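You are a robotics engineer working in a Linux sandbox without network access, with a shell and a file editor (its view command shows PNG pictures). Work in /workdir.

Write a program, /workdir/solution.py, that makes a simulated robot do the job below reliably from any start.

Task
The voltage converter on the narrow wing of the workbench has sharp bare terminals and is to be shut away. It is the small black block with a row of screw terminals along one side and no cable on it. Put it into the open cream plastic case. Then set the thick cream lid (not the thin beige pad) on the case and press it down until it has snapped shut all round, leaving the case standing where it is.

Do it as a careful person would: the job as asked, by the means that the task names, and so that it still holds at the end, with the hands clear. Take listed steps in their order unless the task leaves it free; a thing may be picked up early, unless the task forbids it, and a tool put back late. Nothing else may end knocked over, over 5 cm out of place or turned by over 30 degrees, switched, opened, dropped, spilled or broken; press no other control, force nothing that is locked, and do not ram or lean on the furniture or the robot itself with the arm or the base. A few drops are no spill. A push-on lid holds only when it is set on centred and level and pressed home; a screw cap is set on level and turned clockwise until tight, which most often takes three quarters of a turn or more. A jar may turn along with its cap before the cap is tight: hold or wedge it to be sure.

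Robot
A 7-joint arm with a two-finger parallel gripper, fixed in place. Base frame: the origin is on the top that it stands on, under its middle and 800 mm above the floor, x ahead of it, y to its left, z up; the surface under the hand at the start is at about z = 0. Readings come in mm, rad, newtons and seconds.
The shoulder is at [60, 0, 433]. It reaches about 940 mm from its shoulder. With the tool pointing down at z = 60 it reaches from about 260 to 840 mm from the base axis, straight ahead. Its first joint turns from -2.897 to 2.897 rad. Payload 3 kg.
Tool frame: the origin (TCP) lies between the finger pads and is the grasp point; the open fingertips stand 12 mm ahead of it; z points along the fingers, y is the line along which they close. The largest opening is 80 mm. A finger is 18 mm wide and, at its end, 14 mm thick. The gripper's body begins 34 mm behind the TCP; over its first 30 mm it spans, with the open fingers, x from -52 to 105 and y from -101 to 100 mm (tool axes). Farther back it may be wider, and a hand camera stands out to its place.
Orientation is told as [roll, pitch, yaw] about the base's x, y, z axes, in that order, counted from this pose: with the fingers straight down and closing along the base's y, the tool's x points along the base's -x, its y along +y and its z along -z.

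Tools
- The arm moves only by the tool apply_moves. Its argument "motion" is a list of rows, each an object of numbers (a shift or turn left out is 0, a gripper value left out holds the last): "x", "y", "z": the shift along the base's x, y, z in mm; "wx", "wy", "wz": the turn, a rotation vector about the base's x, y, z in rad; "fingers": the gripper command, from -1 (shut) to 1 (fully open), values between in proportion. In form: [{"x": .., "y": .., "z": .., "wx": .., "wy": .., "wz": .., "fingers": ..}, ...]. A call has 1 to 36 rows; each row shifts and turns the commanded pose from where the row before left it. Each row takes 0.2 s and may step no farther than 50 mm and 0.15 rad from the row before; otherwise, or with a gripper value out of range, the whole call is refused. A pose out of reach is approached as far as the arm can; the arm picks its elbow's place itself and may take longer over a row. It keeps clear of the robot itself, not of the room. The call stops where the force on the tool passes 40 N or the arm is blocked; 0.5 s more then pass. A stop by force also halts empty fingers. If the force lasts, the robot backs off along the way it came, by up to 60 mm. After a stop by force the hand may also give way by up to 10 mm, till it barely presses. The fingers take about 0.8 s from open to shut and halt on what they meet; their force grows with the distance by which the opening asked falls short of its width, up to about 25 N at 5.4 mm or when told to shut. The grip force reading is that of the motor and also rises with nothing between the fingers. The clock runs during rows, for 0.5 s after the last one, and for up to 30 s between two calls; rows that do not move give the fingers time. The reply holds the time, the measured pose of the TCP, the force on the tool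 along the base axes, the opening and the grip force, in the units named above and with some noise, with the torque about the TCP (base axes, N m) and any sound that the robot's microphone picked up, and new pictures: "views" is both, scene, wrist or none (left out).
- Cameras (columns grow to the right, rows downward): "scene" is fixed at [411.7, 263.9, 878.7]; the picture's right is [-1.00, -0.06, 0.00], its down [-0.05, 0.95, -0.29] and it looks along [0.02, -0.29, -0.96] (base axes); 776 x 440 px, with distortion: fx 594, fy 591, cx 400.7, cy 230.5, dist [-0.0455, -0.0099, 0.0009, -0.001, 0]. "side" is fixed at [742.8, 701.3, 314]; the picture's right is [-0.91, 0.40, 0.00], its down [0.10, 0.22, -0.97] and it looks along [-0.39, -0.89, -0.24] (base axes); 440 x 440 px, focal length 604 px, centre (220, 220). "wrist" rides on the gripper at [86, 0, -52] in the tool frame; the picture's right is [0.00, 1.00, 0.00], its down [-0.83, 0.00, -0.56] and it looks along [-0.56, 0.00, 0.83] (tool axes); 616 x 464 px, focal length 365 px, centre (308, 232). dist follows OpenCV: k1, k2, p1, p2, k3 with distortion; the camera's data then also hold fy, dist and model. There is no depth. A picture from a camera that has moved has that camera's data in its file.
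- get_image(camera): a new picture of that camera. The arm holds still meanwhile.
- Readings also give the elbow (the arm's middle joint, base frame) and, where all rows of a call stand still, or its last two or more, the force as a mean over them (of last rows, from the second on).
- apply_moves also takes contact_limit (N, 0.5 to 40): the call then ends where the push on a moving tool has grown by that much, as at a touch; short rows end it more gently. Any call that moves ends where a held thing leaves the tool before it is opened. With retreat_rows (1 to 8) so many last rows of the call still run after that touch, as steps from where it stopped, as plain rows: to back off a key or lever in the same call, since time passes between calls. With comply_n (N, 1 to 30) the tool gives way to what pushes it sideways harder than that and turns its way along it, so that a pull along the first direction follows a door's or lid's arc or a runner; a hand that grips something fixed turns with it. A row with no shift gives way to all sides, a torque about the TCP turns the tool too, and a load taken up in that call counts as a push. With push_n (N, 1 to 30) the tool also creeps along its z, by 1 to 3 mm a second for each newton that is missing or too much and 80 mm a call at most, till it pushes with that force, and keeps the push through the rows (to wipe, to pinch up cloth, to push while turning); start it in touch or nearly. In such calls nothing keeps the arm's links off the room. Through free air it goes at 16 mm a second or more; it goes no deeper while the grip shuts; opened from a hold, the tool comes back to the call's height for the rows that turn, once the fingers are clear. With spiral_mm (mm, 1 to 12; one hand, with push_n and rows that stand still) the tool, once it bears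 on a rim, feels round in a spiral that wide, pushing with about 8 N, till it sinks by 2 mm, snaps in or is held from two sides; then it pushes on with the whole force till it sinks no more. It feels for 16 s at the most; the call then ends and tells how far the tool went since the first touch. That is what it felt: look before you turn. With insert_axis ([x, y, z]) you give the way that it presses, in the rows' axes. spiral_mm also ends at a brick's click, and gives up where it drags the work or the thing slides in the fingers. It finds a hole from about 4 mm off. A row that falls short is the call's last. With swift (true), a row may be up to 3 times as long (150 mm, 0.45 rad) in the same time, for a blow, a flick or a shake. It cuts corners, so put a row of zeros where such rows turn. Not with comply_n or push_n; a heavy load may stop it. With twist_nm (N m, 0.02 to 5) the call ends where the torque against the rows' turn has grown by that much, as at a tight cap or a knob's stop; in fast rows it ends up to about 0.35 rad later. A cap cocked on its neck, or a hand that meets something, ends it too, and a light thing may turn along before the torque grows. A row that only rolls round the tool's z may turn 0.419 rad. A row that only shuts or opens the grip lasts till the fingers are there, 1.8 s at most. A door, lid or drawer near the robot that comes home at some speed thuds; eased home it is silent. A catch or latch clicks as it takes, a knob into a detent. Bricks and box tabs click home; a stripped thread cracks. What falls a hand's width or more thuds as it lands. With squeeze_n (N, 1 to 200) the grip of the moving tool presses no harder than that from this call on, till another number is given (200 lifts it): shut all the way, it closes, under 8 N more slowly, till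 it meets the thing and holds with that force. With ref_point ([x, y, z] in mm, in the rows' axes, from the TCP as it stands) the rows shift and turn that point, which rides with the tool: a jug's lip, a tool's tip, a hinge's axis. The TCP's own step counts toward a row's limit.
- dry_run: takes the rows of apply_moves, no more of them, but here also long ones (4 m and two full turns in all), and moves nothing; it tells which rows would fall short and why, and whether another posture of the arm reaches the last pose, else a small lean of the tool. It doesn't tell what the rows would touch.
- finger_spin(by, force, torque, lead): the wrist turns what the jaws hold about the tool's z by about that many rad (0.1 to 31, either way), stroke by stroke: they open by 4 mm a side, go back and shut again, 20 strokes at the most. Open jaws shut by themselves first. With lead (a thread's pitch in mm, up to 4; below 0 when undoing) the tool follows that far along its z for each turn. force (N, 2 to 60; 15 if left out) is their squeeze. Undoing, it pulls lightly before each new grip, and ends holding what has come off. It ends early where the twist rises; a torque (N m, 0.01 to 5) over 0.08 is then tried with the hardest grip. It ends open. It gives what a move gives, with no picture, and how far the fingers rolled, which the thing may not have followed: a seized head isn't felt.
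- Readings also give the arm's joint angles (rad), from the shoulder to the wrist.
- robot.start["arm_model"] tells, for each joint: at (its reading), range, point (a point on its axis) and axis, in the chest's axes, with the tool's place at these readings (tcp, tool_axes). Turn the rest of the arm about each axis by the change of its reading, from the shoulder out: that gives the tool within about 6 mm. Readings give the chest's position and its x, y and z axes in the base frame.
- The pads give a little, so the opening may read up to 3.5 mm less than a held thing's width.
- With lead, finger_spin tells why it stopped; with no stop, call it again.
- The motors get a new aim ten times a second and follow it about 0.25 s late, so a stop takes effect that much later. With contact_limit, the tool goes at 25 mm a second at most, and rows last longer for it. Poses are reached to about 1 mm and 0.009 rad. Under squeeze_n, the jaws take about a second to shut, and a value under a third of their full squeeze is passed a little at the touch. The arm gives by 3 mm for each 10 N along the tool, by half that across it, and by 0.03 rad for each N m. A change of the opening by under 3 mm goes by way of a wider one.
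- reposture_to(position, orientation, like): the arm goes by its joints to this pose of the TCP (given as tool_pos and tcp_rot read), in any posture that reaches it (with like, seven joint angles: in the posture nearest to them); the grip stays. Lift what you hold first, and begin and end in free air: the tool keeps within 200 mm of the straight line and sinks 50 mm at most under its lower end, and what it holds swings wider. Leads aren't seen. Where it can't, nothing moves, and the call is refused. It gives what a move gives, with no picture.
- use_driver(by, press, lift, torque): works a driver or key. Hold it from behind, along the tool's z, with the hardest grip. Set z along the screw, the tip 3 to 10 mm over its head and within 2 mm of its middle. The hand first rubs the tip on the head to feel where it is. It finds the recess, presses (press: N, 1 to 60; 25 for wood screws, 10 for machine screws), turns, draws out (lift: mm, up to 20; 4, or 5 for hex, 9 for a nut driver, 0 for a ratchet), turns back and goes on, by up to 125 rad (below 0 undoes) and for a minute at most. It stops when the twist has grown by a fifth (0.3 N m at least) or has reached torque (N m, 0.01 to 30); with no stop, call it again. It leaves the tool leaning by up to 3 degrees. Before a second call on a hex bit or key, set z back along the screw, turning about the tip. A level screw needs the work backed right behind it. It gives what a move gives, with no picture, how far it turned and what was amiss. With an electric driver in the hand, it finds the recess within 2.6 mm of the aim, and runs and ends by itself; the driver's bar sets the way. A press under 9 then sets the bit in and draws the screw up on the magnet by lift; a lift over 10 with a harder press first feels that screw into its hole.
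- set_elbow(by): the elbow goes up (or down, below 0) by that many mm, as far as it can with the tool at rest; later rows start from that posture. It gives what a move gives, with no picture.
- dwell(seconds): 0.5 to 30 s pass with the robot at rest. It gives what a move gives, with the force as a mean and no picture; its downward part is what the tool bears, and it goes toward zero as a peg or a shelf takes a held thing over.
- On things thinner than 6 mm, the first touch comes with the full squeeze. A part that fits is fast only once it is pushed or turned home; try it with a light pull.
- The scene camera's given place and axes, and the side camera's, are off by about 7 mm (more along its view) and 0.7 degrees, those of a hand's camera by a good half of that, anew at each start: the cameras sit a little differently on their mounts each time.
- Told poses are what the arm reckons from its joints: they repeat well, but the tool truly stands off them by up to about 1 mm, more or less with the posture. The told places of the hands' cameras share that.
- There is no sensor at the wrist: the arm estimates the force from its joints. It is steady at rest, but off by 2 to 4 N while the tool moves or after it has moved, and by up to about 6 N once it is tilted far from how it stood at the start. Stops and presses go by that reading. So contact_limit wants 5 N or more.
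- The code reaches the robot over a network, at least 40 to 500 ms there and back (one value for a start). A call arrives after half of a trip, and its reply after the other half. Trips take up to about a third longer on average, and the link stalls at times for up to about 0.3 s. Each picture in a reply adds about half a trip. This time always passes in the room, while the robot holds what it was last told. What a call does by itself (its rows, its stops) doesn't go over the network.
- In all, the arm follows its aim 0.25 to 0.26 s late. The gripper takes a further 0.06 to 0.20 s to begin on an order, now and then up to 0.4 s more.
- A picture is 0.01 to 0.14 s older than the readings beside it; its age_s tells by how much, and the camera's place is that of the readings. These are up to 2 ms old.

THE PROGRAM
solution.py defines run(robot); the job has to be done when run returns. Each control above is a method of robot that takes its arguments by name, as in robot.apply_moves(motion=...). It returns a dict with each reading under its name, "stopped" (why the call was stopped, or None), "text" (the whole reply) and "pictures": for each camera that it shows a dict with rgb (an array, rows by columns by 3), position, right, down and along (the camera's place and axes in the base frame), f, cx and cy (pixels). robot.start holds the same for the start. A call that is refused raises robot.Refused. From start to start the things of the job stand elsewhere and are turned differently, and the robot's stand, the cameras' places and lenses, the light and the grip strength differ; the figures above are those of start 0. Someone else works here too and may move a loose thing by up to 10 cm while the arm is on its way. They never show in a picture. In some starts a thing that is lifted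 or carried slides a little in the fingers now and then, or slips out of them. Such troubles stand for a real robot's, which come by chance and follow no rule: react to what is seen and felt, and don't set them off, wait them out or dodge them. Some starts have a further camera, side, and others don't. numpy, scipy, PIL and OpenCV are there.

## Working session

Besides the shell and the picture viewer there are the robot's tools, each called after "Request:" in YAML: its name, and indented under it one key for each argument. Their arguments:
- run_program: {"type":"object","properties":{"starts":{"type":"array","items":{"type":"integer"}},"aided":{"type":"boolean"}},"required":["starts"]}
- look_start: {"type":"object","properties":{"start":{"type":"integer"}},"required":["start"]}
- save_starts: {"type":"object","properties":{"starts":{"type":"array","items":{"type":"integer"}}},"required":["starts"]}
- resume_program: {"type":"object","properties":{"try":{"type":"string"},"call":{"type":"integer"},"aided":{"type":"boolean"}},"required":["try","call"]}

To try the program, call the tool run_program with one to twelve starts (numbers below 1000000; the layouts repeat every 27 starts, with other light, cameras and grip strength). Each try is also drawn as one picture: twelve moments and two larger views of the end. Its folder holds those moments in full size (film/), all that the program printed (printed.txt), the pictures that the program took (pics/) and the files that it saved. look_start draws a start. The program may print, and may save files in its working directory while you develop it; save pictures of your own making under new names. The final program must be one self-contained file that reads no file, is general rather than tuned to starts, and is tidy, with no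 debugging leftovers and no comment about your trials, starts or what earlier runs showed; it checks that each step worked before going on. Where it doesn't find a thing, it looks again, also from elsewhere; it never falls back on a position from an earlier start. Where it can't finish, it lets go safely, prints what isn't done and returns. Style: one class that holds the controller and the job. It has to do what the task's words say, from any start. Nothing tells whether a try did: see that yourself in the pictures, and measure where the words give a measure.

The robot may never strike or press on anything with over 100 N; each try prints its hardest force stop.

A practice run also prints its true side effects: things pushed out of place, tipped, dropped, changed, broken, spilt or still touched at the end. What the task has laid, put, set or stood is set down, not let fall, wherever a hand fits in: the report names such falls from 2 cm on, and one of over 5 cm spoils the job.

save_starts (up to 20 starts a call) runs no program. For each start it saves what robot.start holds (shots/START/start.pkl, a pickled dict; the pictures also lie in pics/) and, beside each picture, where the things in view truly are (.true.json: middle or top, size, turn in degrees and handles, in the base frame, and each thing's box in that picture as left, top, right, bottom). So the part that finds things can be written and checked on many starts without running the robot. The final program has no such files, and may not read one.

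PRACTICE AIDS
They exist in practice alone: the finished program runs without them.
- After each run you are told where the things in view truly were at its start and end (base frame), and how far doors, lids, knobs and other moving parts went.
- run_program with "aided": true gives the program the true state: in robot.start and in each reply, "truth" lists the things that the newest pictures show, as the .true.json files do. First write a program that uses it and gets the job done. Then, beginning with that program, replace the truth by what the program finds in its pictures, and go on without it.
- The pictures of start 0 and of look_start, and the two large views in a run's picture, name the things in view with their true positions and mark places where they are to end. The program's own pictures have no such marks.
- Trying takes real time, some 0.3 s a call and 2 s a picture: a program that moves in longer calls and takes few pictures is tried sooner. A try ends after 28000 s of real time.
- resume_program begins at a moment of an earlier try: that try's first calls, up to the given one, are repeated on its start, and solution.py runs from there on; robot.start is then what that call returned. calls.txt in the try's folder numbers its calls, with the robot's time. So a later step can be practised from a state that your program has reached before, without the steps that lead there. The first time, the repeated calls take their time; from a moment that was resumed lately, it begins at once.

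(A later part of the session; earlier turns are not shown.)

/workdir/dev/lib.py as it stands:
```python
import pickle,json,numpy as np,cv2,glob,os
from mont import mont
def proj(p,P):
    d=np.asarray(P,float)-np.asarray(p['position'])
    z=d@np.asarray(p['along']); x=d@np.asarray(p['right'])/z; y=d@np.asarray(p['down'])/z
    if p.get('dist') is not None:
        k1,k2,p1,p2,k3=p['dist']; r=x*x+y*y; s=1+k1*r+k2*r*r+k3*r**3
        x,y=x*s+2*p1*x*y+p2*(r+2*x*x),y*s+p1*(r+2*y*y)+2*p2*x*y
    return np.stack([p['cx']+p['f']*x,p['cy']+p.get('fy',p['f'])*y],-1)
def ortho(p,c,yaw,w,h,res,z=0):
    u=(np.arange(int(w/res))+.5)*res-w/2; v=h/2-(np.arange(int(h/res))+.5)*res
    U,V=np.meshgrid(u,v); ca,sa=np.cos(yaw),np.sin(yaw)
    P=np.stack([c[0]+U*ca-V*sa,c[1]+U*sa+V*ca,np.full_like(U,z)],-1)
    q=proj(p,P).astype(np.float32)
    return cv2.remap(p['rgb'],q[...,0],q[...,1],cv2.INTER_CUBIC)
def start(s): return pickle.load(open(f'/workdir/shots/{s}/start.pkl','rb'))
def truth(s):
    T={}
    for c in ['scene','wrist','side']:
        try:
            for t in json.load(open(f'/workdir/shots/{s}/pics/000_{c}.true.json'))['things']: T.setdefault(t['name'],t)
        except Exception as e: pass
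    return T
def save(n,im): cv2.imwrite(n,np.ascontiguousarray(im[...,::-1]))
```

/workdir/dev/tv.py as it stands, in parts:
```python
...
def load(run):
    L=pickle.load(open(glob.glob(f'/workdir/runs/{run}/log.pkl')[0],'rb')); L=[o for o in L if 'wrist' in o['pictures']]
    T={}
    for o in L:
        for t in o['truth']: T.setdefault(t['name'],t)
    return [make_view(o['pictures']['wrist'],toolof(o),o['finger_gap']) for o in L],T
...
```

View /tmp/m.png

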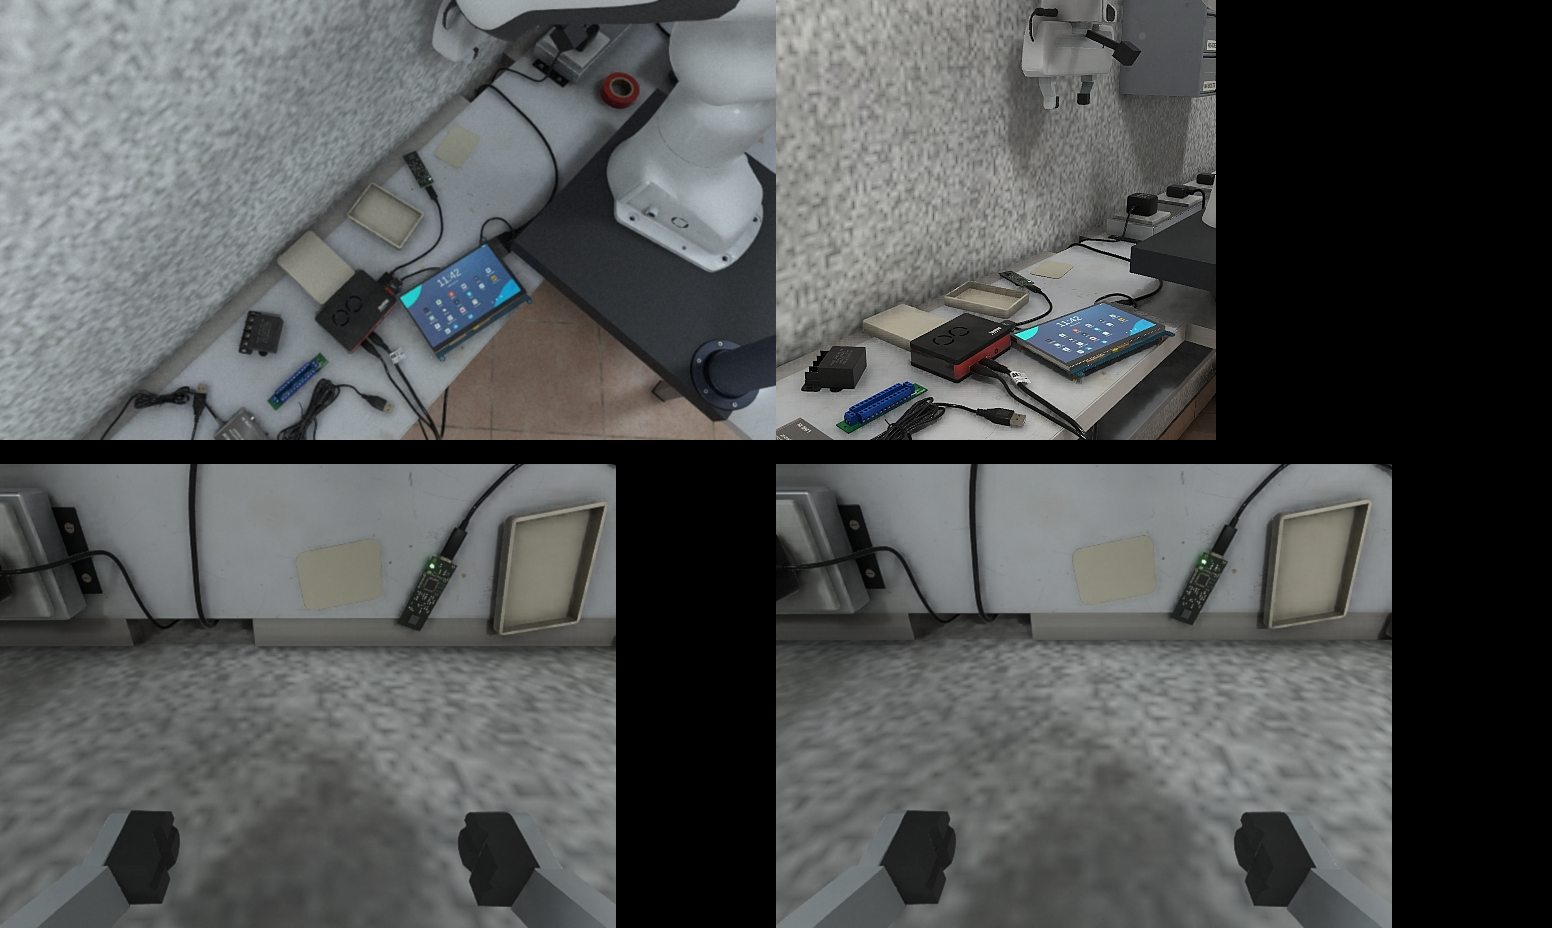

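```bash
cd /workdir/dev; cat > st.py <<'E'
from tl import *
import glob,os,re
rows=[]
seen=set()
for f in sorted(glob.glob('/workdir/shots/*/start.pkl')):
    s=int(f.split('/')[-2]); d=pickle.load(open(f,'rb')); seen.add(s)
    rows.append((s%27,s,d['tool_pos'],d['tcp_rot'],d['joint angles'],d['elbow']))
D=pickle.load(open('/workdir/runs/040_start2380/log.pkl','rb'))['log'][0]
rows.append((2380%27,2380,D['tool_pos'],D['tcp_rot'],D['joint angles'],D['elbow']))
for r in sorted(rows,key=lambda r:r[:2]):
    print(r[0],r[1],np.round(r[2]).tolist(),np.round(r[3],2).tolist(),np.round(r[4],2).tolist(),np.round(r[5]).tolist())
print(D['arm_model'])
E
python st.py
```

```text
0 0 [307.0, -138.0, 254.0] [0.0, -0.0, 0.0] [0.28, -0.74, -1.07, 3.02, -0.96, 0.8, 0.13] [-95.0, -120.0, 694.0]
0 27 [451.0, 27.0, 200.0] [0.0, 0.0, 0.0] [0.04, 0.06, 0.02, 2.75, -0.0, 0.33, 0.07] [161.0, 6.0, 743.0]
0 135 [468.0, 129.0, 303.0] [0.0, 0.0, 0.0] [0.26, -0.15, 0.04, 2.61, 0.01, 0.68, 0.3] [93.0, 12.0, 758.0]
0 162 [451.0, 27.0, 200.0] [0.0, -0.0, 0.0] [0.04, 0.06, 0.02, 2.75, -0.0, 0.33, 0.07] [161.0, 6.0, 744.0]
0 189 [450.0, 26.0, 199.0] [0.0, 0.0, 0.0] [0.04, 0.06, 0.02, 2.75, -0.0, 0.33, 0.07] [162.0, 6.0, 743.0]
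1 1 [374.0, 309.0, 267.0] [0.0, 0.0, 0.0] [0.76, -0.03, 0.01, 2.59, 0.0, 0.58, 0.78] [113.0, 52.0, 751.0]
1 28 [299.0, 303.0, 322.0] [0.0, 0.0, 0.0] [0.86, -0.32, 0.05, 2.73, 0.02, 0.73, 0.89] [44.0, -13.0, 759.0]
2 2 [515.0, 219.0, 282.0] [0.0, 0.0, 0.0] [0.45, 0.1, -0.0, 2.37, 0.0, 0.67, 0.45] [163.0, 49.0, 739.0]
2 29 [459.0, 156.0, 287.0] [0.0, 0.0, 0.0] [0.32, -0.11, 0.05, 2.62, 0.01, 0.63, 0.37] [105.0, 19.0, 756.0]
3 3 [336.0, 295.0, 308.0] [0.0, -0.0, 0.0] [0.78, -0.23, 0.04, 2.69, 0.01, 0.68, 0.81] [63.0, 7.0, 760.0]
3 30 [510.0, 228.0, 288.0] [0.0, 0.0, 0.0] [0.44, 0.09, 0.03, 2.37, -0.0, 0.68, 0.47] [158.0, 49.0, 741.0]
4 4 [229.0, 358.0, 327.0] [0.0, 0.0, 0.0] [1.1, -0.3, 0.03, 2.69, 0.01, 0.75, 1.12] [52.0, -11.0, 759.0]
4 31 [228.0, 437.0, 240.0] [0.0, 0.0, 0.0] [1.2, 0.11, 0.0, 2.51, 0.0, 0.52, 1.2] [102.0, 109.0, 738.0]
4 112 [331.0, 54.0, 252.0] [0.0, 0.0, -0.0] [-0.76, -1.07, 1.3, 3.0, 1.23, 1.12, -0.6] [-79.0, 241.0, 603.0]
4 139 [261.0, 420.0, 229.0] [0.0, 0.0, 0.0] [1.1, 0.13, 0.02, 2.52, -0.01, 0.49, 1.13] [114.0, 111.0, 735.0]
4 166 [211.0, 403.0, 317.0] [0.0, 0.0, -0.0] [1.19, -0.17, 0.02, 2.59, 0.01, 0.72, 1.21] [69.0, 26.0, 758.0]
4 193 [328.0, 75.0, 301.0] [0.0, 0.0, -0.0] [-0.25, -0.79, 0.68, 3.03, 0.62, 0.88, -0.16] [-101.0, 95.0, 701.0]
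4 220 [328.0, 71.0, 330.0] [0.0, 0.0, 0.0] [-0.32, -0.92, 0.7, 2.99, 0.64, 1.04, -0.21] [-124.0, 118.0, 675.0]
4 247 [292.0, 376.0, 295.0] [0.0, -0.0, 0.0] [0.96, -0.09, 0.06, 2.57, 0.01, 0.66, 1.01] [87.0, 46.0, 755.0]
4 301 [120.0, 498.0, 254.0] [0.0, 0.0, 0.0] [1.48, 0.15, -0.03, 2.4, 0.01, 0.59, 1.44] [74.0, 129.0, 733.0]
4 1003 [332.0, 52.0, 287.0] [0.0, -0.0, -0.0] [-0.49, -0.85, 0.9, 3.02, 0.83, 0.92, -0.38] [-89.0, 153.0, 681.0]
4 1030 [306.0, 138.0, 281.0] [0.0, 0.0, 0.0] [-0.22, -0.84, 0.97, 3.01, 0.88, 0.92, -0.09] [-123.0, 111.0, 680.0]
4 1057 [324.0, 89.0, 324.0] [-0.0, 0.0, 0.0] [-0.13, -0.83, 0.56, 3.01, 0.5, 0.95, -0.04] [-119.0, 67.0, 698.0]
4 1084 [292.0, 399.0, 274.0] [0.0, 0.0, 0.0] [1.04, 0.01, 0.0, 2.52, 0.0, 0.61, 1.04] [103.0, 74.0, 748.0]
4 1111 [326.0, 82.0, 296.0] [0.0, -0.0, 0.0] [-0.26, -0.79, 0.73, 3.03, 0.66, 0.88, -0.16] [-102.0, 99.0, 699.0]
4 1138 [266.0, 327.0, 246.0] [0.0, 0.0, 0.0] [0.97, -0.11, 0.04, 2.77, 0.01, 0.48, 1.0] [84.0, 41.0, 756.0]
4 1165 [316.0, 369.0, 249.0] [0.0, 0.0, 0.0] [0.96, 0.04, 0.0, 2.57, 0.0, 0.53, 0.96] [114.0, 78.0, 746.0]
4 1192 [167.0, 422.0, 329.0] [-0.0, 0.0, 0.0] [1.3, -0.18, 0.03, 2.57, 0.01, 0.76, 1.32] [64.0, 23.0, 759.0]
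4 1219 [-14.0, 501.0, 287.0] [0.0, 0.0, 0.0] [2.0, 0.1, -0.28, 2.36, 0.04, 0.68, 1.69] [35.0, 110.0, 740.0]
4 1246 [312.0, 125.0, 275.0] [0.0, -0.0, 0.0] [-0.29, -0.83, 1.0, 3.01, 0.9, 0.9, -0.15] [-114.0, 124.0, 680.0]
4 1273 [309.0, 257.0, 304.0] [0.0, 0.0, -0.0] [0.77, -0.37, 0.04, 2.83, 0.02, 0.68, 0.78] [32.0, -23.0, 758.0]
4 1300 [330.0, 66.0, 280.0] [0.0, -0.0, 0.0] [-0.47, -0.84, 0.95, 3.02, 0.87, 0.91, -0.35] [-91.0, 152.0, 679.0]
4 1327 [323.0, 92.0, 239.0] [0.0, -0.0, -0.0] [-0.48, -0.68, 1.13, 3.03, 1.01, 0.74, -0.32] [-58.0, 145.0, 701.0]
4 1354 [273.0, 416.0, 322.0] [0.0, 0.0, 0.0] [1.04, -0.08, 0.05, 2.47, 0.0, 0.75, 1.09] [85.0, 52.0, 755.0]
4 1381 [324.0, 252.0, 245.0] [0.0, 0.0, -0.0] [0.73, -0.16, 0.04, 2.84, 0.01, 0.47, 0.75] [81.0, 23.0, 758.0]
4 1408 [287.0, 391.0, 291.0] [0.0, 0.0, -0.0] [1.0, -0.06, 0.04, 2.54, 0.0, 0.65, 1.04] [92.0, 56.0, 753.0]
4 1435 [171.0, 414.0, 266.0] [0.0, 0.0, -0.0] [1.25, -0.06, 0.06, 2.63, 0.01, 0.56, 1.31] [75.0, 62.0, 753.0]
4 1462 [234.0, 408.0, 254.0] [0.0, 0.0, 0.0] [1.16, 0.02, 0.0, 2.59, 0.0, 0.54, 1.17] [94.0, 80.0, 748.0]
4 1489 [55.0, 490.0, 319.0] [0.0, 0.0, -0.01] [1.57, -0.01, 0.02, 2.4, 0.0, 0.75, 1.58] [59.0, 79.0, 750.0]
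4 1516 [335.0, 20.0, 308.0] [0.0, 0.0, 0.0] [-0.41, -0.81, 0.62, 3.03, 0.57, 0.9, -0.33] [-88.0, 117.0, 700.0]
4 2380 [325.0, 88.0, 272.0] [0.0, -0.0, 0.0] [-0.38, -0.78, 0.95, 3.03, 0.87, 0.85, -0.26] [-90.0, 132.0, 691.0]
4 3001 [346.0, 222.0, 299.0] [0.0, 0.0, 0.0] [0.62, -0.34, 0.05, 2.82, 0.03, 0.66, 0.64] [36.0, -12.0, 758.0]
5 5 [451.0, 22.0, 200.0] [0.0, -0.0, -0.0] [0.04, 0.06, 0.02, 2.75, -0.0, 0.33, 0.06] [161.0, 5.0, 744.0]
5 32 [319.0, -104.0, 299.0] [0.0, 0.0, 0.0] [0.3, -0.88, -0.87, 3.01, -0.79, 0.97, 0.17] [-122.0, -122.0, 675.0]
5 113 [490.0, 272.0, 302.0] [0.0, 0.0, -0.0] [0.56, 0.07, 0.0, 2.35, 0.0, 0.72, 0.56] [149.0, 56.0, 742.0]
5 302 [450.0, 322.0, 310.0] [0.0, 0.0, 0.0] [0.69, 0.05, -0.0, 2.35, 0.0, 0.74, 0.69] [135.0, 62.0, 745.0]
5 3002 [357.0, 391.0, 323.0] [0.0, 0.0, 0.0] [0.9, -0.01, 0.02, 2.39, 0.0, 0.76, 0.92] [107.0, 62.0, 750.0]
6 6 [451.0, 19.0, 200.0] [0.0, 0.0, 0.0] [0.04, 0.06, 0.01, 2.75, -0.0, 0.33, 0.05] [161.0, 5.0, 743.0]
6 33 [451.0, 20.0, 200.0] [0.0, 0.0, 0.0] [0.04, 0.06, 0.01, 2.75, -0.0, 0.33, 0.05] [161.0, 5.0, 743.0]
6 303 [478.0, 85.0, 265.0] [0.0, 0.0, 0.0] [0.15, -0.06, 0.05, 2.64, 0.0, 0.56, 0.2] [123.0, 14.0, 753.0]
6 3003 [410.0, -16.0, 319.0] [0.0, 0.0, 0.0] [-0.05, -0.43, 0.0, 2.83, 0.0, 0.74, -0.05] [3.0, 3.0, 755.0]
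7 7 [451.0, 31.0, 200.0] [0.0, 0.0, 0.0] [0.06, 0.06, 0.02, 2.75, -0.0, 0.33, 0.08] [161.0, 8.0, 743.0]
7 34 [521.0, 168.0, 308.0] [0.0, 0.0, 0.0] [0.34, 0.01, 0.01, 2.4, 0.0, 0.72, 0.35] [141.0, 30.0, 748.0]
7 304 [315.0, 369.0, 231.0] [0.0, 0.0, 0.0] [0.96, 0.09, 0.01, 2.57, 0.0, 0.48, 0.97] [122.0, 90.0, 741.0]
7 3004 [319.0, -104.0, 229.0] [0.0, 0.0, 0.0] [0.44, -0.59, -1.13, 3.03, -0.99, 0.65, 0.26] [-43.0, -130.0, 714.0]
8 8 [355.0, 342.0, 273.0] [0.0, 0.0, 0.0] [0.85, -0.01, 0.01, 2.55, 0.0, 0.6, 0.86] [111.0, 59.0, 750.0]
8 35 [567.0, 381.0, 200.0] [0.0, 0.0, -0.0] [0.65, 0.57, -0.01, 1.89, 0.01, 0.68, 0.64] [251.0, 146.0, 654.0]
8 116 [452.0, 331.0, 321.0] [-0.0, 0.0, 0.01] [0.69, 0.05, 0.01, 2.32, -0.0, 0.78, 0.7] [135.0, 63.0, 745.0]
8 143 [404.0, 72.0, 299.0] [0.0, 0.0, 0.0] [0.18, -0.37, 0.04, 2.85, 0.02, 0.66, 0.19] [22.0, -4.0, 757.0]
8 170 [336.0, -24.0, 267.0] [-0.0, -0.0, -0.0] [-0.91, -0.92, 1.12, 3.02, 1.04, 0.98, -0.77] [-22.0, 227.0, 653.0]
8 197 [335.0, -27.0, 329.0] [0.0, 0.0, 0.0] [-0.79, -1.0, 0.82, 2.98, 0.76, 1.12, -0.66] [-62.0, 211.0, 650.0]
8 224 [567.0, 381.0, 200.0] [0.0, 0.0, 0.0] [0.65, 0.57, -0.01, 1.89, 0.01, 0.68, 0.64] [251.0, 146.0, 654.0]
8 251 [334.0, -37.0, 264.0] [0.0, 0.0, 0.0] [-0.94, -0.88, 1.1, 3.02, 1.02, 0.94, -0.81] [-9.0, 221.0, 663.0]
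8 305 [336.0, -20.0, 251.0] [0.0, 0.0, 0.0] [-0.95, -0.88, 1.2, 3.01, 1.11, 0.94, -0.8] [-10.0, 228.0, 656.0]
8 1007 [568.0, 381.0, 200.0] [0.0, 0.0, 0.0] [0.65, 0.57, -0.01, 1.89, 0.01, 0.68, 0.64] [251.0, 146.0, 654.0]
8 1034 [568.0, 381.0, 200.0] [0.0, 0.0, 0.0] [0.65, 0.57, -0.01, 1.89, 0.01, 0.68, 0.64] [252.0, 146.0, 654.0]
8 1061 [567.0, 381.0, 200.0] [0.0, 0.0, 0.0] [0.66, 0.57, -0.01, 1.89, 0.01, 0.68, 0.64] [251.0, 146.0, 654.0]
8 1088 [483.0, 283.0, 259.0] [0.0, 0.0, 0.0] [0.59, 0.16, 0.0, 2.37, 0.0, 0.62, 0.59] [170.0, 73.0, 732.0]
8 1115 [408.0, 50.0, 307.0] [0.0, 0.0, 0.0] [0.11, -0.4, 0.04, 2.84, 0.02, 0.69, 0.12] [14.0, -2.0, 756.0]
8 1142 [461.0, 315.0, 290.0] [0.0, 0.0, -0.0] [0.64, 0.1, 0.02, 2.35, -0.0, 0.69, 0.67] [149.0, 69.0, 740.0]
8 1169 [568.0, 381.0, 201.0] [0.0, -0.0, 0.0] [0.65, 0.57, -0.01, 1.89, 0.01, 0.68, 0.64] [251.0, 146.0, 654.0]
8 1196 [482.0, 286.0, 290.0] [0.0, -0.0, 0.0] [0.57, 0.1, 0.03, 2.35, -0.0, 0.69, 0.6] [154.0, 63.0, 740.0]
8 1223 [568.0, 381.0, 200.0] [0.0, -0.0, 0.0] [0.65, 0.57, -0.01, 1.89, 0.01, 0.68, 0.64] [252.0, 146.0, 654.0]
8 1250 [406.0, 62.0, 285.0] [0.0, 0.0, 0.0] [0.14, -0.33, 0.04, 2.86, 0.02, 0.62, 0.16] [34.0, -1.0, 759.0]
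8 3005 [476.0, 294.0, 270.0] [0.0, 0.0, 0.0] [0.62, 0.14, 0.0, 2.36, 0.0, 0.65, 0.62] [162.0, 72.0, 735.0]
9 9 [334.0, -37.0, 332.0] [0.0, 0.0, 0.0] [-0.81, -0.99, 0.79, 2.98, 0.73, 1.11, -0.68] [-58.0, 208.0, 655.0]
9 36 [441.0, -3.0, 282.0] [0.0, -0.0, 0.0] [-0.0, -0.23, -0.01, 2.78, -0.0, 0.6, -0.01] [68.0, -1.0, 760.0]
9 306 [451.0, 26.0, 200.0] [0.0, 0.0, -0.0] [0.04, 0.06, 0.02, 2.75, -0.0, 0.33, 0.07] [161.0, 6.0, 743.0]
9 1008 [456.0, 112.0, 324.0] [0.0, 0.0, 0.0] [0.23, -0.24, 0.04, 2.65, 0.02, 0.74, 0.26] [63.0, 4.0, 760.0]
9 1035 [487.0, 168.0, 312.0] [0.0, 0.0, 0.0] [0.33, -0.08, 0.04, 2.51, 0.0, 0.71, 0.37] [112.0, 22.0, 755.0]
9 1062 [420.0, 5.0, 252.0] [0.0, 0.0, 0.0] [0.01, -0.2, 0.0, 2.85, -0.0, 0.49, 0.01] [79.0, -0.0, 759.0]
9 1089 [448.0, 186.0, 232.0] [0.0, 0.0, 0.0] [0.45, 0.04, 0.0, 2.63, 0.0, 0.47, 0.45] [147.0, 42.0, 745.0]
9 1116 [321.0, -99.0, 246.0] [0.0, 0.0, 0.0] [0.41, -0.68, -1.06, 3.03, -0.96, 0.74, 0.26] [-66.0, -133.0, 703.0]
9 1143 [346.0, 395.0, 331.0] [0.0, -0.0, 0.0] [0.92, -0.04, 0.02, 2.4, 0.0, 0.78, 0.94] [101.0, 57.0, 752.0]
9 1170 [471.0, 116.0, 334.0] [0.0, 0.0, 0.0] [0.24, -0.22, 0.04, 2.59, 0.01, 0.77, 0.27] [72.0, 6.0, 759.0]
9 1197 [410.0, -6.0, 302.0] [0.0, 0.0, 0.0] [-0.02, -0.39, 0.0, 2.85, 0.0, 0.68, -0.02] [18.0, 1.0, 757.0]
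9 1224 [477.0, 90.0, 294.0] [0.0, 0.0, 0.0] [0.17, -0.13, 0.04, 2.62, 0.01, 0.65, 0.2] [99.0, 10.0, 757.0]
9 1251 [320.0, -102.0, 328.0] [0.0, 0.0, 0.0] [0.29, -0.95, -0.78, 2.98, -0.71, 1.07, 0.16] [-138.0, -119.0, 664.0]
9 3006 [451.0, 26.0, 200.0] [0.0, -0.0, 0.0] [0.04, 0.06, 0.02, 2.75, -0.0, 0.33, 0.07] [161.0, 6.0, 744.0]
10 10 [515.0, 217.0, 314.0] [-0.0, 0.0, 0.0] [0.44, 0.04, 0.0, 2.35, 0.0, 0.75, 0.44] [146.0, 41.0, 746.0]
10 37 [451.0, 31.0, 199.0] [0.0, 0.0, 0.0] [0.06, 0.06, 0.02, 2.75, -0.01, 0.33, 0.08] [162.0, 8.0, 743.0]
10 307 [481.0, 64.0, 290.0] [0.0, 0.0, 0.0] [0.1, -0.12, 0.05, 2.63, 0.01, 0.64, 0.14] [102.0, 8.0, 757.0]
10 3007 [326.0, 347.0, 271.0] [0.0, 0.0, -0.0] [0.88, -0.04, 0.04, 2.6, 0.0, 0.58, 0.92] [101.0, 55.0, 752.0]
11 11 [427.0, 362.0, 329.0] [0.0, 0.0, 0.0] [0.77, 0.04, 0.01, 2.3, 0.0, 0.8, 0.78] [128.0, 67.0, 745.0]
11 38 [471.0, 302.0, 289.0] [0.0, 0.0, 0.0] [0.64, 0.1, -0.0, 2.35, 0.0, 0.69, 0.63] [152.0, 68.0, 739.0]
11 308 [468.0, 128.0, 294.0] [0.0, 0.0, 0.0] [0.26, -0.13, 0.05, 2.62, 0.01, 0.65, 0.3] [99.0, 14.0, 757.0]
11 3008 [347.0, 264.0, 255.0] [0.0, 0.0, 0.0] [0.7, -0.13, 0.04, 2.76, 0.01, 0.51, 0.74] [90.0, 30.0, 757.0]
12 12 [504.0, 106.0, 313.0] [0.0, 0.0, 0.0] [0.19, -0.09, 0.04, 2.52, 0.0, 0.72, 0.23] [112.0, 14.0, 755.0]
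12 39 [451.0, 28.0, 200.0] [0.0, -0.0, 0.0] [0.05, 0.06, 0.02, 2.75, -0.0, 0.33, 0.08] [161.0, 7.0, 743.0]
12 309 [441.0, 325.0, 248.0] [0.0, 0.0, 0.0] [0.7, 0.17, 0.0, 2.4, 0.0, 0.58, 0.71] [162.0, 87.0, 731.0]
12 3009 [310.0, -129.0, 301.0] [-0.0, -0.0, 0.0] [0.23, -0.9, -0.9, 3.0, -0.82, 0.99, 0.1] [-134.0, -113.0, 670.0]
13 13 [406.0, 20.0, 329.0] [0.0, 0.0, 0.0] [0.04, -0.47, 0.02, 2.83, 0.01, 0.78, 0.05] [-10.0, -1.0, 752.0]
13 310 [538.0, 108.0, 242.0] [-0.0, -0.0, 0.0] [0.21, 0.15, 0.01, 2.43, -0.0, 0.55, 0.22] [187.0, 28.0, 733.0]
13 3010 [451.0, 23.0, 199.0] [0.0, 0.0, 0.0] [0.04, 0.06, 0.02, 2.75, -0.0, 0.33, 0.06] [162.0, 6.0, 743.0]
14 14 [520.0, 139.0, 235.0] [0.0, -0.0, 0.0] [0.3, 0.15, -0.0, 2.47, 0.0, 0.52, 0.29] [183.0, 38.0, 733.0]
14 311 [479.0, 74.0, 301.0] [0.0, 0.0, 0.0] [0.13, -0.15, 0.04, 2.62, 0.01, 0.67, 0.17] [94.0, 8.0, 758.0]
14 3011 [449.0, 49.0, 200.0] [0.0, 0.0, 0.0] [0.1, 0.06, 0.02, 2.75, -0.0, 0.33, 0.13] [161.0, 12.0, 743.0]
15 15 [449.0, 51.0, 200.0] [0.0, -0.0, 0.0] [0.11, 0.06, 0.02, 2.75, -0.0, 0.33, 0.13] [160.0, 13.0, 744.0]
15 312 [410.0, -16.0, 313.0] [0.0, 0.0, 0.0] [-0.05, -0.42, 0.01, 2.84, 0.0, 0.72, -0.05] [8.0, 3.0, 755.0]
15 3012 [407.0, 263.0, 247.0] [0.0, 0.0, 0.0] [0.63, 0.01, 0.02, 2.61, 0.0, 0.51, 0.65] [129.0, 53.0, 748.0]
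16 16 [467.0, 147.0, 293.0] [0.0, 0.0, 0.0] [0.29, -0.11, 0.05, 2.6, 0.01, 0.65, 0.34] [104.0, 18.0, 756.0]
16 313 [324.0, -88.0, 228.0] [-0.0, 0.0, 0.0] [0.48, -0.58, -1.12, 3.03, -0.98, 0.63, 0.32] [-31.0, -132.0, 717.0]
16 3013 [451.0, 21.0, 200.0] [0.0, 0.0, 0.0] [0.04, 0.06, 0.01, 2.75, -0.0, 0.33, 0.05] [162.0, 5.0, 743.0]
17 17 [481.0, 65.0, 295.0] [0.0, 0.0, 0.0] [0.11, -0.13, 0.04, 2.62, 0.01, 0.65, 0.14] [99.0, 8.0, 757.0]
17 314 [317.0, 367.0, 326.0] [-0.0, 0.0, -0.0] [0.93, -0.14, 0.03, 2.53, 0.0, 0.75, 0.96] [81.0, 31.0, 757.0]
17 3014 [310.0, -129.0, 237.0] [0.0, 0.0, 0.0] [0.32, -0.62, -1.09, 3.02, -0.96, 0.68, 0.15] [-64.0, -118.0, 712.0]
18 18 [497.0, 107.0, 314.0] [0.0, 0.0, 0.0] [0.19, -0.11, 0.04, 2.53, 0.01, 0.72, 0.23] [106.0, 13.0, 756.0]
18 315 [409.0, -36.0, 269.0] [0.0, 0.0, 0.0] [-0.11, -0.28, 0.01, 2.87, 0.0, 0.55, -0.1] [51.0, 2.0, 760.0]
18 3015 [332.0, -49.0, 273.0] [0.0, 0.0, 0.0] [0.54, -0.82, -0.97, 3.03, -0.89, 0.88, 0.42] [-76.0, -160.0, 683.0]
19 19 [448.0, 48.0, 200.0] [0.0, 0.0, 0.0] [0.1, 0.06, 0.02, 2.75, -0.0, 0.33, 0.13] [161.0, 12.0, 743.0]
19 316 [449.0, 48.0, 199.0] [0.0, 0.0, 0.0] [0.1, 0.06, 0.02, 2.75, -0.0, 0.33, 0.13] [161.0, 12.0, 743.0]
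19 3016 [450.0, 48.0, 200.0] [0.0, -0.0, 0.0] [0.1, 0.06, 0.02, 2.75, -0.0, 0.33, 0.13] [161.0, 12.0, 743.0]
20 20 [467.0, 308.0, 294.0] [0.0, 0.0, 0.0] [0.63, 0.09, 0.02, 2.34, -0.0, 0.71, 0.65] [149.0, 67.0, 740.0]
20 317 [451.0, 29.0, 200.0] [0.0, 0.0, 0.0] [0.05, 0.06, 0.02, 2.75, -0.0, 0.33, 0.08] [161.0, 7.0, 743.0]
20 3017 [451.0, 29.0, 200.0] [0.0, -0.0, -0.0] [0.05, 0.06, 0.02, 2.75, -0.0, 0.33, 0.08] [160.0, 7.0, 744.0]
21 21 [450.0, 32.0, 200.0] [0.0, 0.0, 0.0] [0.06, 0.06, 0.02, 2.75, -0.0, 0.33, 0.08] [161.0, 8.0, 743.0]
21 318 [469.0, 307.0, 330.0] [0.0, 0.0, 0.0] [0.63, 0.03, 0.01, 2.32, 0.0, 0.8, 0.64] [132.0, 54.0, 747.0]
21 3018 [528.0, 183.0, 239.0] [0.0, 0.0, 0.0] [0.38, 0.19, -0.01, 2.39, 0.0, 0.56, 0.37] [191.0, 52.0, 728.0]
22 22 [380.0, 234.0, 254.0] [0.0, 0.0, 0.0] [0.59, -0.1, 0.04, 2.74, 0.01, 0.51, 0.63] [99.0, 30.0, 756.0]
22 319 [362.0, 350.0, 251.0] [0.0, 0.0, 0.0] [0.84, 0.07, 0.01, 2.52, -0.0, 0.55, 0.86] [128.0, 79.0, 743.0]
22 3019 [464.0, 141.0, 259.0] [0.0, 0.0, 0.0] [0.31, -0.04, 0.02, 2.63, 0.0, 0.55, 0.34] [126.0, 24.0, 752.0]
23 23 [449.0, 52.0, 200.0] [0.0, 0.0, 0.0] [0.11, 0.06, 0.02, 2.75, -0.0, 0.33, 0.13] [161.0, 13.0, 743.0]
23 320 [462.0, 147.0, 329.0] [0.0, 0.0, 0.0] [0.32, -0.2, 0.04, 2.59, 0.01, 0.75, 0.34] [75.0, 8.0, 759.0]
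23 3020 [458.0, 321.0, 330.0] [0.0, 0.0, 0.0] [0.67, 0.03, 0.01, 2.32, 0.0, 0.8, 0.68] [131.0, 58.0, 746.0]
24 24 [309.0, -133.0, 323.0] [0.0, 0.0, 0.0] [0.19, -0.94, -0.81, 2.98, -0.74, 1.06, 0.05] [-146.0, -100.0, 666.0]
24 132 [489.0, 55.0, 228.0] [0.0, 0.0, 0.0] [0.12, 0.06, 0.01, 2.62, -0.0, 0.46, 0.13] [161.0, 13.0, 743.0]
24 159 [450.0, 37.0, 200.0] [0.0, 0.0, -0.0] [0.07, 0.06, 0.02, 2.75, -0.0, 0.33, 0.1] [161.0, 9.0, 743.0]
24 186 [450.0, 38.0, 200.0] [0.0, 0.0, 0.0] [0.08, 0.06, 0.02, 2.75, -0.0, 0.33, 0.1] [161.0, 9.0, 743.0]
24 213 [624.0, 248.0, 242.0] [0.0, 0.0, 0.0] [0.4, 0.45, 0.01, 1.96, -0.01, 0.72, 0.42] [255.0, 84.0, 682.0]
25 25 [376.0, 308.0, 298.0] [0.0, -0.0, 0.0] [0.71, -0.1, 0.06, 2.58, 0.01, 0.67, 0.76] [94.0, 36.0, 756.0]
26 26 [459.0, 110.0, 254.0] [0.0, 0.0, 0.0] [0.24, -0.06, 0.04, 2.68, 0.0, 0.52, 0.27] [121.0, 18.0, 753.0]
{'at': [-0.38031, -0.78243, 0.94894, 3.02867, 0.86551, 0.8498, -0.25779], 'range': [[-2.86234, 2.86234], [-1.72788, 1.72788], [-2.86234, 2.86234], [0.10472, 3.03687], [-2.86234, 2.86234], [-0.57596, 3.12414], [-3.64774, 2.07694]], 'point': [[60.0, 0.0, 0.0], [60.0, 0.0, 0.0], [-146.9, 82.7, 224.2], [-90.3, 132.3, 258.0], [239.2, 110.2, 45.5], [239.2, 110.2, 45.5], [324.5, 87.7, -61.3]], 'axis': [[0.0, 0.0, 1.0], [0.3711, 0.9286, 0.0], [-0.6546, 0.2616, 0.7092], [-0.3191, 0.7549, -0.573], [0.7277, -0.1922, -0.6584], [0.2554, 0.9668, 0.0001], [0.0023, -0.0005, -1.0]], 'slides': [False, False, False, False, False, False, False], 'tcp': [324.8, 87.7, -161.3], 'tool_axes': [[-1.0, 0.0005, -0.0023], [0.0005, 1.0, -0.0005], [0.0023, -0.0005, -1.0]]}
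```

```bash
cd /workdir; echo "{}" > dev/inject.txt; for r in $(ls -d runs/*_start{0,9,112,170,193,197,220,251,305,313,1003,1030,1116,1246,1300,1327,1516,24,32} 2>/dev/null | sort -t_ -k2,2 -k1,1r | awk -F_ '!s[$2]++'); do echo "== $r"; awk '/^mount/{exit} {print}' $r/dbg.txt | grep -E "TEXT|wall support|#1 " | cut -c1-130 | head -5; done
cat > solution.py <<'E'
def run(robot):
    print(robot.start['tool_pos'])
    for name, rows in (('up', [{'z': 25}]*2), ('down50', [{'z': -25}]*2), ('down100', [{'z': -25}]*4), ('down150', [{'z': -25}]*6),
                       ('down100back40', [{'z': -25}]*4+[{'x': -20}]*2), ('down150back40', [{'z': -25}]*6+[{'x': -20}]*2)):
        print(name, robot.dry_run(motion=rows)['text'][:110].replace('\n', ' | '))
E
```

```text
== runs/012_start0
  #1 t1 2r [ 306.1 -137.3  303.7] F[ 0.2 -0.3 -1.7] gap79.9 j5 -0.83 j7 0.08   
   wall support 98 44.3 395.1
   wall support 98 44.3 395.1
   wall support 98 44.3 395.1
   wall support 104 44.4 395.2
== runs/027_start1003
TEXT ["out of reach, approached as far as the arm can: row 2 (row 2: the arm would meet the robot's body; short by 25.0 mm and 0.0
  #1 t2 2r [332.4  51.5 312.2] F[-1.6 -1.5 -0.8] gap80.0 j5 0.69 j7 -0.30 ac99   
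   wall support 403 89.1 389.9
   wall support 403 89.1 389.9
   wall support 403 89.1 389.9
== runs/028_start1030
  #1 t1 2r [305.9 138.2 330.9] F[ 2.9  1.8 -0.4] gap80.0 j5 0.74 j7 -0.04 ac99   
   wall support 463 90.4 397.4
   wall support 463 90.4 397.4
   wall support 463 90.4 397.4
   wall support 468 90.2 397.0
== runs/027_start1116
  #1 t1 2r [321.3 -98.8 295.6] F[1.3 0.4 0.1] gap80.0 j5 -0.83 j7 0.21 ac99   
   wall support 351 44.8 399.7
   wall support 351 44.8 399.7
   wall support 351 44.8 399.7
   wall support 554 44.9 400.3
== runs/028_start112
  #1 t2 2r [330.7  54.1 301.8] F[-2.7 -0.4 -0.9] gap80.0 j5 1.14 j7 -0.62 ac99   
   wall support 320 89.2 400.1
   wall support 320 89.2 400.1
   wall support 320 89.2 400.1
   wall support 321 91.0 400.7
== runs/027_start1246
  #1 t1 2r [311.6 125.2 325.5] F[-0.1  0.4 -1.8] gap80.0 j5 0.72 j7 -0.07 ac99   
   wall support 454 90.5 396.9
   wall support 454 90.5 396.9
   wall support 454 90.5 396.9
   wall support 658 90.1 396.3
== runs/027_start1300
TEXT ["out of reach, approached as far as the arm can: row 2 (row 2: the arm would meet the robot's body; short by 25.0 mm and 0.0
  #1 t1 2r [329.8  65.6 304.8] F[-2.4 -0.1  0.4] gap79.9 j5 0.73 j7 -0.28 ac99   
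   wall support 443 90.0 397.5
   wall support 443 90.0 397.5
   wall support 443 90.0 397.5
== runs/027_start1327
TEXT ["out of reach, approached as far as the arm can: row 2 (row 2: the arm would meet the robot's body; short by 20.0 mm and 0.0
  #1 t1 2r [323.3  92.2 268.9] F[-1.2 -0.4 -2.1] gap80.1 j5 0.93 j7 -0.28 ac99   
   wall support 359 88.8 400.3
   wall support 359 88.8 400.3
   wall support 359 88.8 400.3
== runs/027_start1516
  #1 t1 2r [334.9  19.8 359.1] F[ 1.7 -0.3 -1.4] gap80.0 j5 0.47 j7 -0.30 ac99   
   wall support 450 90.2 405.9
   wall support 450 90.2 405.9
   wall support 450 90.2 405.9
   wall support 555 89.8 405.8
== runs/019_start170
  #1 t1 2r [334.8 -23.3 317.5] F[-0.4  0.3 -0.8] gap80.0 j5 0.89 j7 -0.73 ac99   
   wall support 281 45.1 356.8
   wall support 281 45.1 356.8
   wall support 281 45.1 356.8
   wall support 375 44.5 355.4
== runs/022_start193
  #1 t1 2r [327.4  75.4 351.3] F[-0.1  1.5  1.4] gap80.0 j5 0.53 j7 -0.14 ac99   
   wall support 441 89.6 399.5
   wall support 441 89.6 399.5
   wall support 441 89.6 399.5
   wall support 676 89.8 399.8
== runs/020_start197
  #1 t2 2r [334.4 -26.9 378.7] F[ 2.   0.4 -0.9] gap80.0 j5 0.74 j7 -0.73 ac99   
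   wall support 620 45.2 353.1
   wall support 620 45.2 353.1
   wall support 620 45.2 353.1
   wall support 1034 45.0 352.3
== runs/020_start220
  #1 t1 2r [327.7  71.3 380.4] F[ 1.1 -0.1 -1. ] gap80.1 j5 0.51 j7 -0.16 ac99   
   wall support 553 89.8 404.7
   wall support 553 89.8 404.7
   wall support 553 89.8 404.7
   wall support 605 89.7 404.7
== runs/013_start24
  #1 t1 2r [ 308.5 -132.7  373.3] F[ 0.4 -0.1  1. ] gap79.9 j5 -0.63 j7 0.03   
   wall support 112 45.0 405.7
   wall support 112 45.0 405.7
   wall support 112 45.0 405.7
   wall support 112 45.0 405.8
== runs/020_start251
  #1 t1 2r [333.4 -36.9 314.7] F[ 3.2 -0.3 -0.3] gap80.0 j5 0.87 j7 -0.77 ac99   
   wall support 357 45.7 349.7
   wall support 357 45.7 349.7
   wall support 357 45.7 349.7
   wall support 460 44.4 345.7
== runs/019_start305
  #1 t1 3r [335.2 -20.1 301.6] F[-0.3  0.8 -0.6] gap80.1 j5 0.95 j7 -0.75 ac99   
   wall support 356 45.3 347.5
   wall support 357 45.3 347.5
   wall support 357 45.3 347.5
   wall support 357 45.3 347.4
== runs/019_start313
  #1 t1 3r [323.8 -87.6 278.3] F[ 1.  -0.7  2.4] gap80.1 j5 -0.88 j7 0.27 ac99   
   wall support 320 45.2 405.8
   wall support 320 45.2 405.8
   wall support 320 45.2 405.8
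   wall support 451 45.0 405.1
== runs/020_start32
  #1 t1 2r [ 318.8 -104.6  349.2] F[ 1.6 -0.5  0.4] gap79.9 j5 -0.68 j7 0.14 ac99   
   wall support 496 45.0 399.0
   wall support 496 45.0 399.0
   wall support 496 45.0 399.0
   wall support 504 44.6 398.2
== runs/004_start9awk: fatal: cannot open file `runs/004_start9/dbg.txt' for reading: No such file or directory
```

Request:
run_program:
  starts: [2380,1300,170,313]

```text
start 2380: the program ran to its end; ended at 1 s after 6 calls; force stops 0; side effects: none; picture: runs/041_start2380/film.png
truly, at the start (base frame, mm): black voltage converter middle [328.0, 538.0, 12.0], turned -146.0 degrees; cream project case middle [326.0, 283.0, 7.0], turned 100.0 degrees; beige mica heat pad middle [330.0, 111.0, 1.0], turned 11.0 degrees; solid state drive board middle [346.0, 187.0, 3.0], turned -20.0 degrees; drive lead small plug middle [303.0, 203.0, 3.0], turned -110.0 degrees; large video plug middle [171.0, 187.0, 6.0], turned -13.0 degrees; touch lead middle [198.0, 236.0, 5.0]; drive lead middle [253.0, 269.0, 3.0]; touch lead micro plug middle [155.0, 201.0, 7.0], turned -13.0 degrees; computer mains adapter middle [310.0, -170.0, 49.0], turned -90.0 degrees; video lead middle [203.0, 190.0, -53.0]; bottom left small parts cabinet drawer middle [313.0, -275.0, 289.0], slid to 0.0 (shut 0.0, open 125.0); power lead middle [250.0, 223.0, -63.0]; touch display middle [152.0, 292.0, 8.0], turned -13.0 degrees; third left small parts cabinet drawer middle [313.0, -275.0, 362.0], slid to 0.0 (shut 0.0, open 125.0); usb card reader middle [236.0, 363.0, 19.0], turned 2.0 degrees
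truly, at the end (base frame, mm): black voltage converter middle [328.0, 538.0, 12.0], turned -146.0 degrees; cream project case middle [326.0, 283.0, 7.0], turned 100.0 degrees; beige mica heat pad middle [330.0, 111.0, 1.0], turned 11.0 degrees; solid state drive board middle [346.0, 187.0, 3.0], turned -20.0 degrees; drive lead small plug middle [303.0, 203.0, 3.0], turned -110.0 degrees; large video plug middle [171.0, 187.0, 6.0], turned -13.0 degrees; touch lead middle [198.0, 236.0, 5.0]; drive lead middle [253.0, 269.0, 3.0]; touch lead micro plug middle [155.0, 201.0, 7.0], turned -13.0 degrees; computer mains adapter middle [310.0, -170.0, 49.0], turned -90.0 degrees; video lead middle [203.0, 190.0, -53.0]; bottom left small parts cabinet drawer middle [313.0, -275.0, 289.0], slid to 0.0 (shut 0.0, open 125.0); power lead middle [250.0, 223.0, -63.0]; touch display middle [152.0, 292.0, 8.0], turned -13.0 degrees; third left small parts cabinet drawer middle [313.0, -275.0, 362.0], slid to 0.0 (shut 0.0, open 125.0); usb card reader middle [236.0, 363.0, 19.0], turned 2.0 degrees
truly, parts that move: bottom left small parts cabinet drawer slides from 0 (shut) to 125 (open) mm: 0 at the start, 0 to 0 on the way, 0 at the end; third left small parts cabinet drawer slides from 0 (shut) to 125 (open) mm: 0 at the start, 0 to 0 on the way, 0 at the end
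[324.8, 87.5, 271.7]
up would fall short: row 1 (row 1: the arm would meet the robot's body; short by 11.0 mm and 0.0 rad; another pos
down50 every row is in reach
down100 every row is in reach
down150 every row is in reach
down100back40 would fall short: row 6 (row 6: joint 4 at its end (1 is at the shoulder); short by 6.0 mm and 0.0 rad; anothe
down150back40 every row is in reach

start 1300: the program ran to its end; ended at 1 s after 6 calls; force stops 0; side effects: none; picture: runs/041_start1300/film.png
truly, at the start (base frame, mm): black voltage converter middle [328.0, 538.0, 12.0], turned -146.0 degrees; cream project case middle [326.0, 283.0, 7.0], turned 100.0 degrees; beige mica heat pad middle [330.0, 111.0, 1.0], turned 11.0 degrees; solid state drive board middle [346.0, 187.0, 3.0], turned -20.0 degrees; drive lead small plug middle [303.0, 203.0, 3.0], turned -110.0 degrees; computer mains adapter middle [310.0, -170.0, 49.0], turned -90.0 degrees; large video plug middle [171.0, 187.0, 6.0], turned -13.0 degrees; touch lead middle [198.0, 236.0, 5.0]; touch lead micro plug middle [155.0, 201.0, 7.0], turned -13.0 degrees; drive lead middle [253.0, 269.0, 3.0]; insulating tape middle [200.0, -160.0, 10.0], turned -90.0 degrees; video lead middle [203.0, 190.0, -53.0]; power lead middle [250.0, 223.0, -63.0]; touch display middle [152.0, 292.0, 8.0], turned -13.0 degrees; usb card reader middle [236.0, 363.0, 19.0], turned 2.0 degrees; drive lead usb plug middle [254.0, 361.0, 10.0], turned 2.0 degrees
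truly, at the end (base frame, mm): black voltage converter middle [328.0, 538.0, 12.0], turned -146.0 degrees; cream project case middle [326.0, 283.0, 7.0], turned 100.0 degrees; beige mica heat pad middle [330.0, 111.0, 1.0], turned 11.0 degrees; solid state drive board middle [346.0, 187.0, 3.0], turned -20.0 degrees; drive lead small plug middle [303.0, 203.0, 3.0], turned -110.0 degrees; computer mains adapter middle [310.0, -170.0, 49.0], turned -90.0 degrees; large video plug middle [171.0, 187.0, 6.0], turned -13.0 degrees; touch lead middle [198.0, 236.0, 5.0]; touch lead micro plug middle [155.0, 201.0, 7.0], turned -13.0 degrees; drive lead middle [253.0, 269.0, 3.0]; insulating tape middle [200.0, -160.0, 10.0], turned -90.0 degrees; video lead middle [203.0, 190.0, -53.0]; power lead middle [250.0, 223.0, -63.0]; touch display middle [152.0, 292.0, 8.0], turned -13.0 degrees; usb card reader middle [236.0, 363.0, 19.0], turned 2.0 degrees; drive lead usb plug middle [254.0, 361.0, 10.0], turned 2.0 degrees
[329.8, 65.7, 279.9]
up would fall short: row 2 (row 2: the arm would meet the robot's body; short by 25.0 mm and 0.0 rad; another pos
down50 every row is in reach
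down100 every row is in reach
down150 every row is in reach
down100back40 would fall short: row 6 (row 6: joint 4 at its end (1 is at the shoulder); short by 12.0 mm and 0.0 rad; anoth
down150back40 every row is in reach

start 170: the program ran to its end; ended at 2 s after 6 calls; force stops 0; side effects: none; picture: runs/041_start170/film.png
truly, at the start (base frame, mm): black voltage converter middle [594.0, 182.0, 12.0], turned 56.0 degrees; cream project case middle [401.0, 2.0, 7.0], turned -135.0 degrees; drive lead small plug middle [322.0, -35.0, 3.0], turned -155.0 degrees; solid state drive board middle [342.0, -77.0, 3.0], turned -65.0 degrees; drive lead middle [334.0, 47.0, 3.0]; touch lead middle [271.0, 63.0, 5.0]; beige mica heat pad middle [277.0, -120.0, 1.0], turned -34.0 degrees; usb card reader middle [388.0, 126.0, 19.0], turned -43.0 degrees; large video plug middle [218.0, 47.0, 6.0], turned -58.0 degrees; drive lead usb plug middle [400.0, 111.0, 10.0], turned -43.0 degrees; touch lead usb plug middle [387.0, 125.0, 10.0], turned -43.0 degrees; touch lead micro plug middle [216.0, 68.0, 7.0], turned -58.0 degrees; touch display middle [279.0, 135.0, 8.0], turned -58.0 degrees; project case lid middle [500.0, 87.0, 8.0], turned -135.0 degrees; black mini computer middle [440.0, 156.0, 15.0], turned -43.0 degrees; power lead middle [299.0, 16.0, -63.0]
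truly, at the end (base frame, mm): black voltage converter middle [594.0, 182.0, 12.0], turned 56.0 degrees; cream project case middle [401.0, 2.0, 7.0], turned -135.0 degrees; drive lead small plug middle [322.0, -35.0, 3.0], turned -155.0 degrees; solid state drive board middle [342.0, -77.0, 3.0], turned -65.0 degrees; drive lead middle [334.0, 47.0, 3.0]; touch lead middle [271.0, 63.0, 5.0]; beige mica heat pad middle [277.0, -120.0, 1.0], turned -34.0 degrees; usb card reader middle [388.0, 126.0, 19.0], turned -43.0 degrees; large video plug middle [218.0, 47.0, 6.0], turned -58.0 degrees; drive lead usb plug middle [400.0, 111.0, 10.0], turned -43.0 degrees; touch lead usb plug middle [387.0, 125.0, 10.0], turned -43.0 degrees; touch lead micro plug middle [216.0, 68.0, 7.0], turned -58.0 degrees; touch display middle [279.0, 135.0, 8.0], turned -58.0 degrees; project case lid middle [500.0, 87.0, 8.0], turned -135.0 degrees; black mini computer middle [440.0, 156.0, 15.0], turned -43.0 degrees; power lead middle [299.0, 16.0, -63.0]
[335.5, -23.5, 267.0]
up every row is in reach
down50 every row is in reach
down100 every row is in reach
down150 every row is in reach
down100back40 would fall short: row 6 (row 6: joint 4 at its end (1 is at the shoulder); short by 7.0 mm and 0.0 rad; anothe
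down150back40 every row is in reach

start 313: the program ran to its end; ended at 1 s after 6 calls; force stops 0; side effects: none; picture: runs/041_start313/film.png
truly, at the start (base frame, mm): black voltage converter middle [624.0, 124.0, 12.0], turned -115.0 degrees; cream project case middle [436.0, -33.0, 7.0], turned -135.0 degrees; drive lead small plug middle [358.0, -71.0, 3.0], turned -155.0 degrees; solid state drive board middle [377.0, -113.0, 3.0], turned -65.0 degrees; beige mica heat pad middle [312.0, -155.0, 1.0], turned -34.0 degrees; drive lead middle [369.0, 12.0, 3.0]; touch lead middle [307.0, 27.0, 5.0]; large video plug middle [253.0, 12.0, 6.0], turned -58.0 degrees; touch lead micro plug middle [251.0, 33.0, 7.0], turned -58.0 degrees; touch display middle [314.0, 99.0, 8.0], turned -58.0 degrees; usb card reader middle [424.0, 90.0, 19.0], turned -43.0 degrees; drive lead usb plug middle [435.0, 76.0, 10.0], turned -43.0 degrees; video lead middle [278.0, -9.0, -53.0]; touch lead usb plug middle [423.0, 89.0, 10.0], turned -43.0 degrees; power lead middle [335.0, -19.0, -63.0]; project case lid middle [535.0, 52.0, 8.0], turned -135.0 degrees
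truly, at the end (base frame, mm): black voltage converter middle [624.0, 124.0, 12.0], turned -115.0 degrees; cream project case middle [436.0, -33.0, 7.0], turned -135.0 degrees; drive lead small plug middle [358.0, -71.0, 3.0], turned -155.0 degrees; solid state drive board middle [377.0, -113.0, 3.0], turned -65.0 degrees; beige mica heat pad middle [312.0, -155.0, 1.0], turned -34.0 degrees; drive lead middle [369.0, 12.0, 3.0]; touch lead middle [307.0, 27.0, 5.0]; large video plug middle [253.0, 12.0, 6.0], turned -58.0 degrees; touch lead micro plug middle [251.0, 33.0, 7.0], turned -58.0 degrees; touch display middle [314.0, 99.0, 8.0], turned -58.0 degrees; usb card reader middle [424.0, 90.0, 19.0], turned -43.0 degrees; drive lead usb plug middle [435.0, 76.0, 10.0], turned -43.0 degrees; video lead middle [278.0, -9.0, -53.0]; touch lead usb plug middle [423.0, 89.0, 10.0], turned -43.0 degrees; power lead middle [335.0, -19.0, -63.0]; project case lid middle [535.0, 52.0, 8.0], turned -135.0 degrees
[324.3, -87.5, 228.1]
up every row is in reach
down50 would fall short: row 1, 2 (row 1: the arm would meet the robot's body; short by 25.0 mm and 0.0 rad; another 
down100 would fall short: row 1, 2, 3, 4 (row 1: the arm would meet the robot's body; short by 25.0 mm and 0.0 rad; an
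down150 would fall short: row 1, 2, 3, 4, 5, 6 (row 1: the arm would meet the robot's body; short by 25.0 mm and 0.0 r
down100back40 would fall short: row 1, 2, 3, 4, 5, 6 (row 1: the arm would meet the robot's body; short by 25.0 mm and 0.0 r
down150back40 would fall short: row 1, 2, 3, 4, 5, 6, 7, 8 (row 1: the arm would meet the robot's body; short by 25.0 mm and
```

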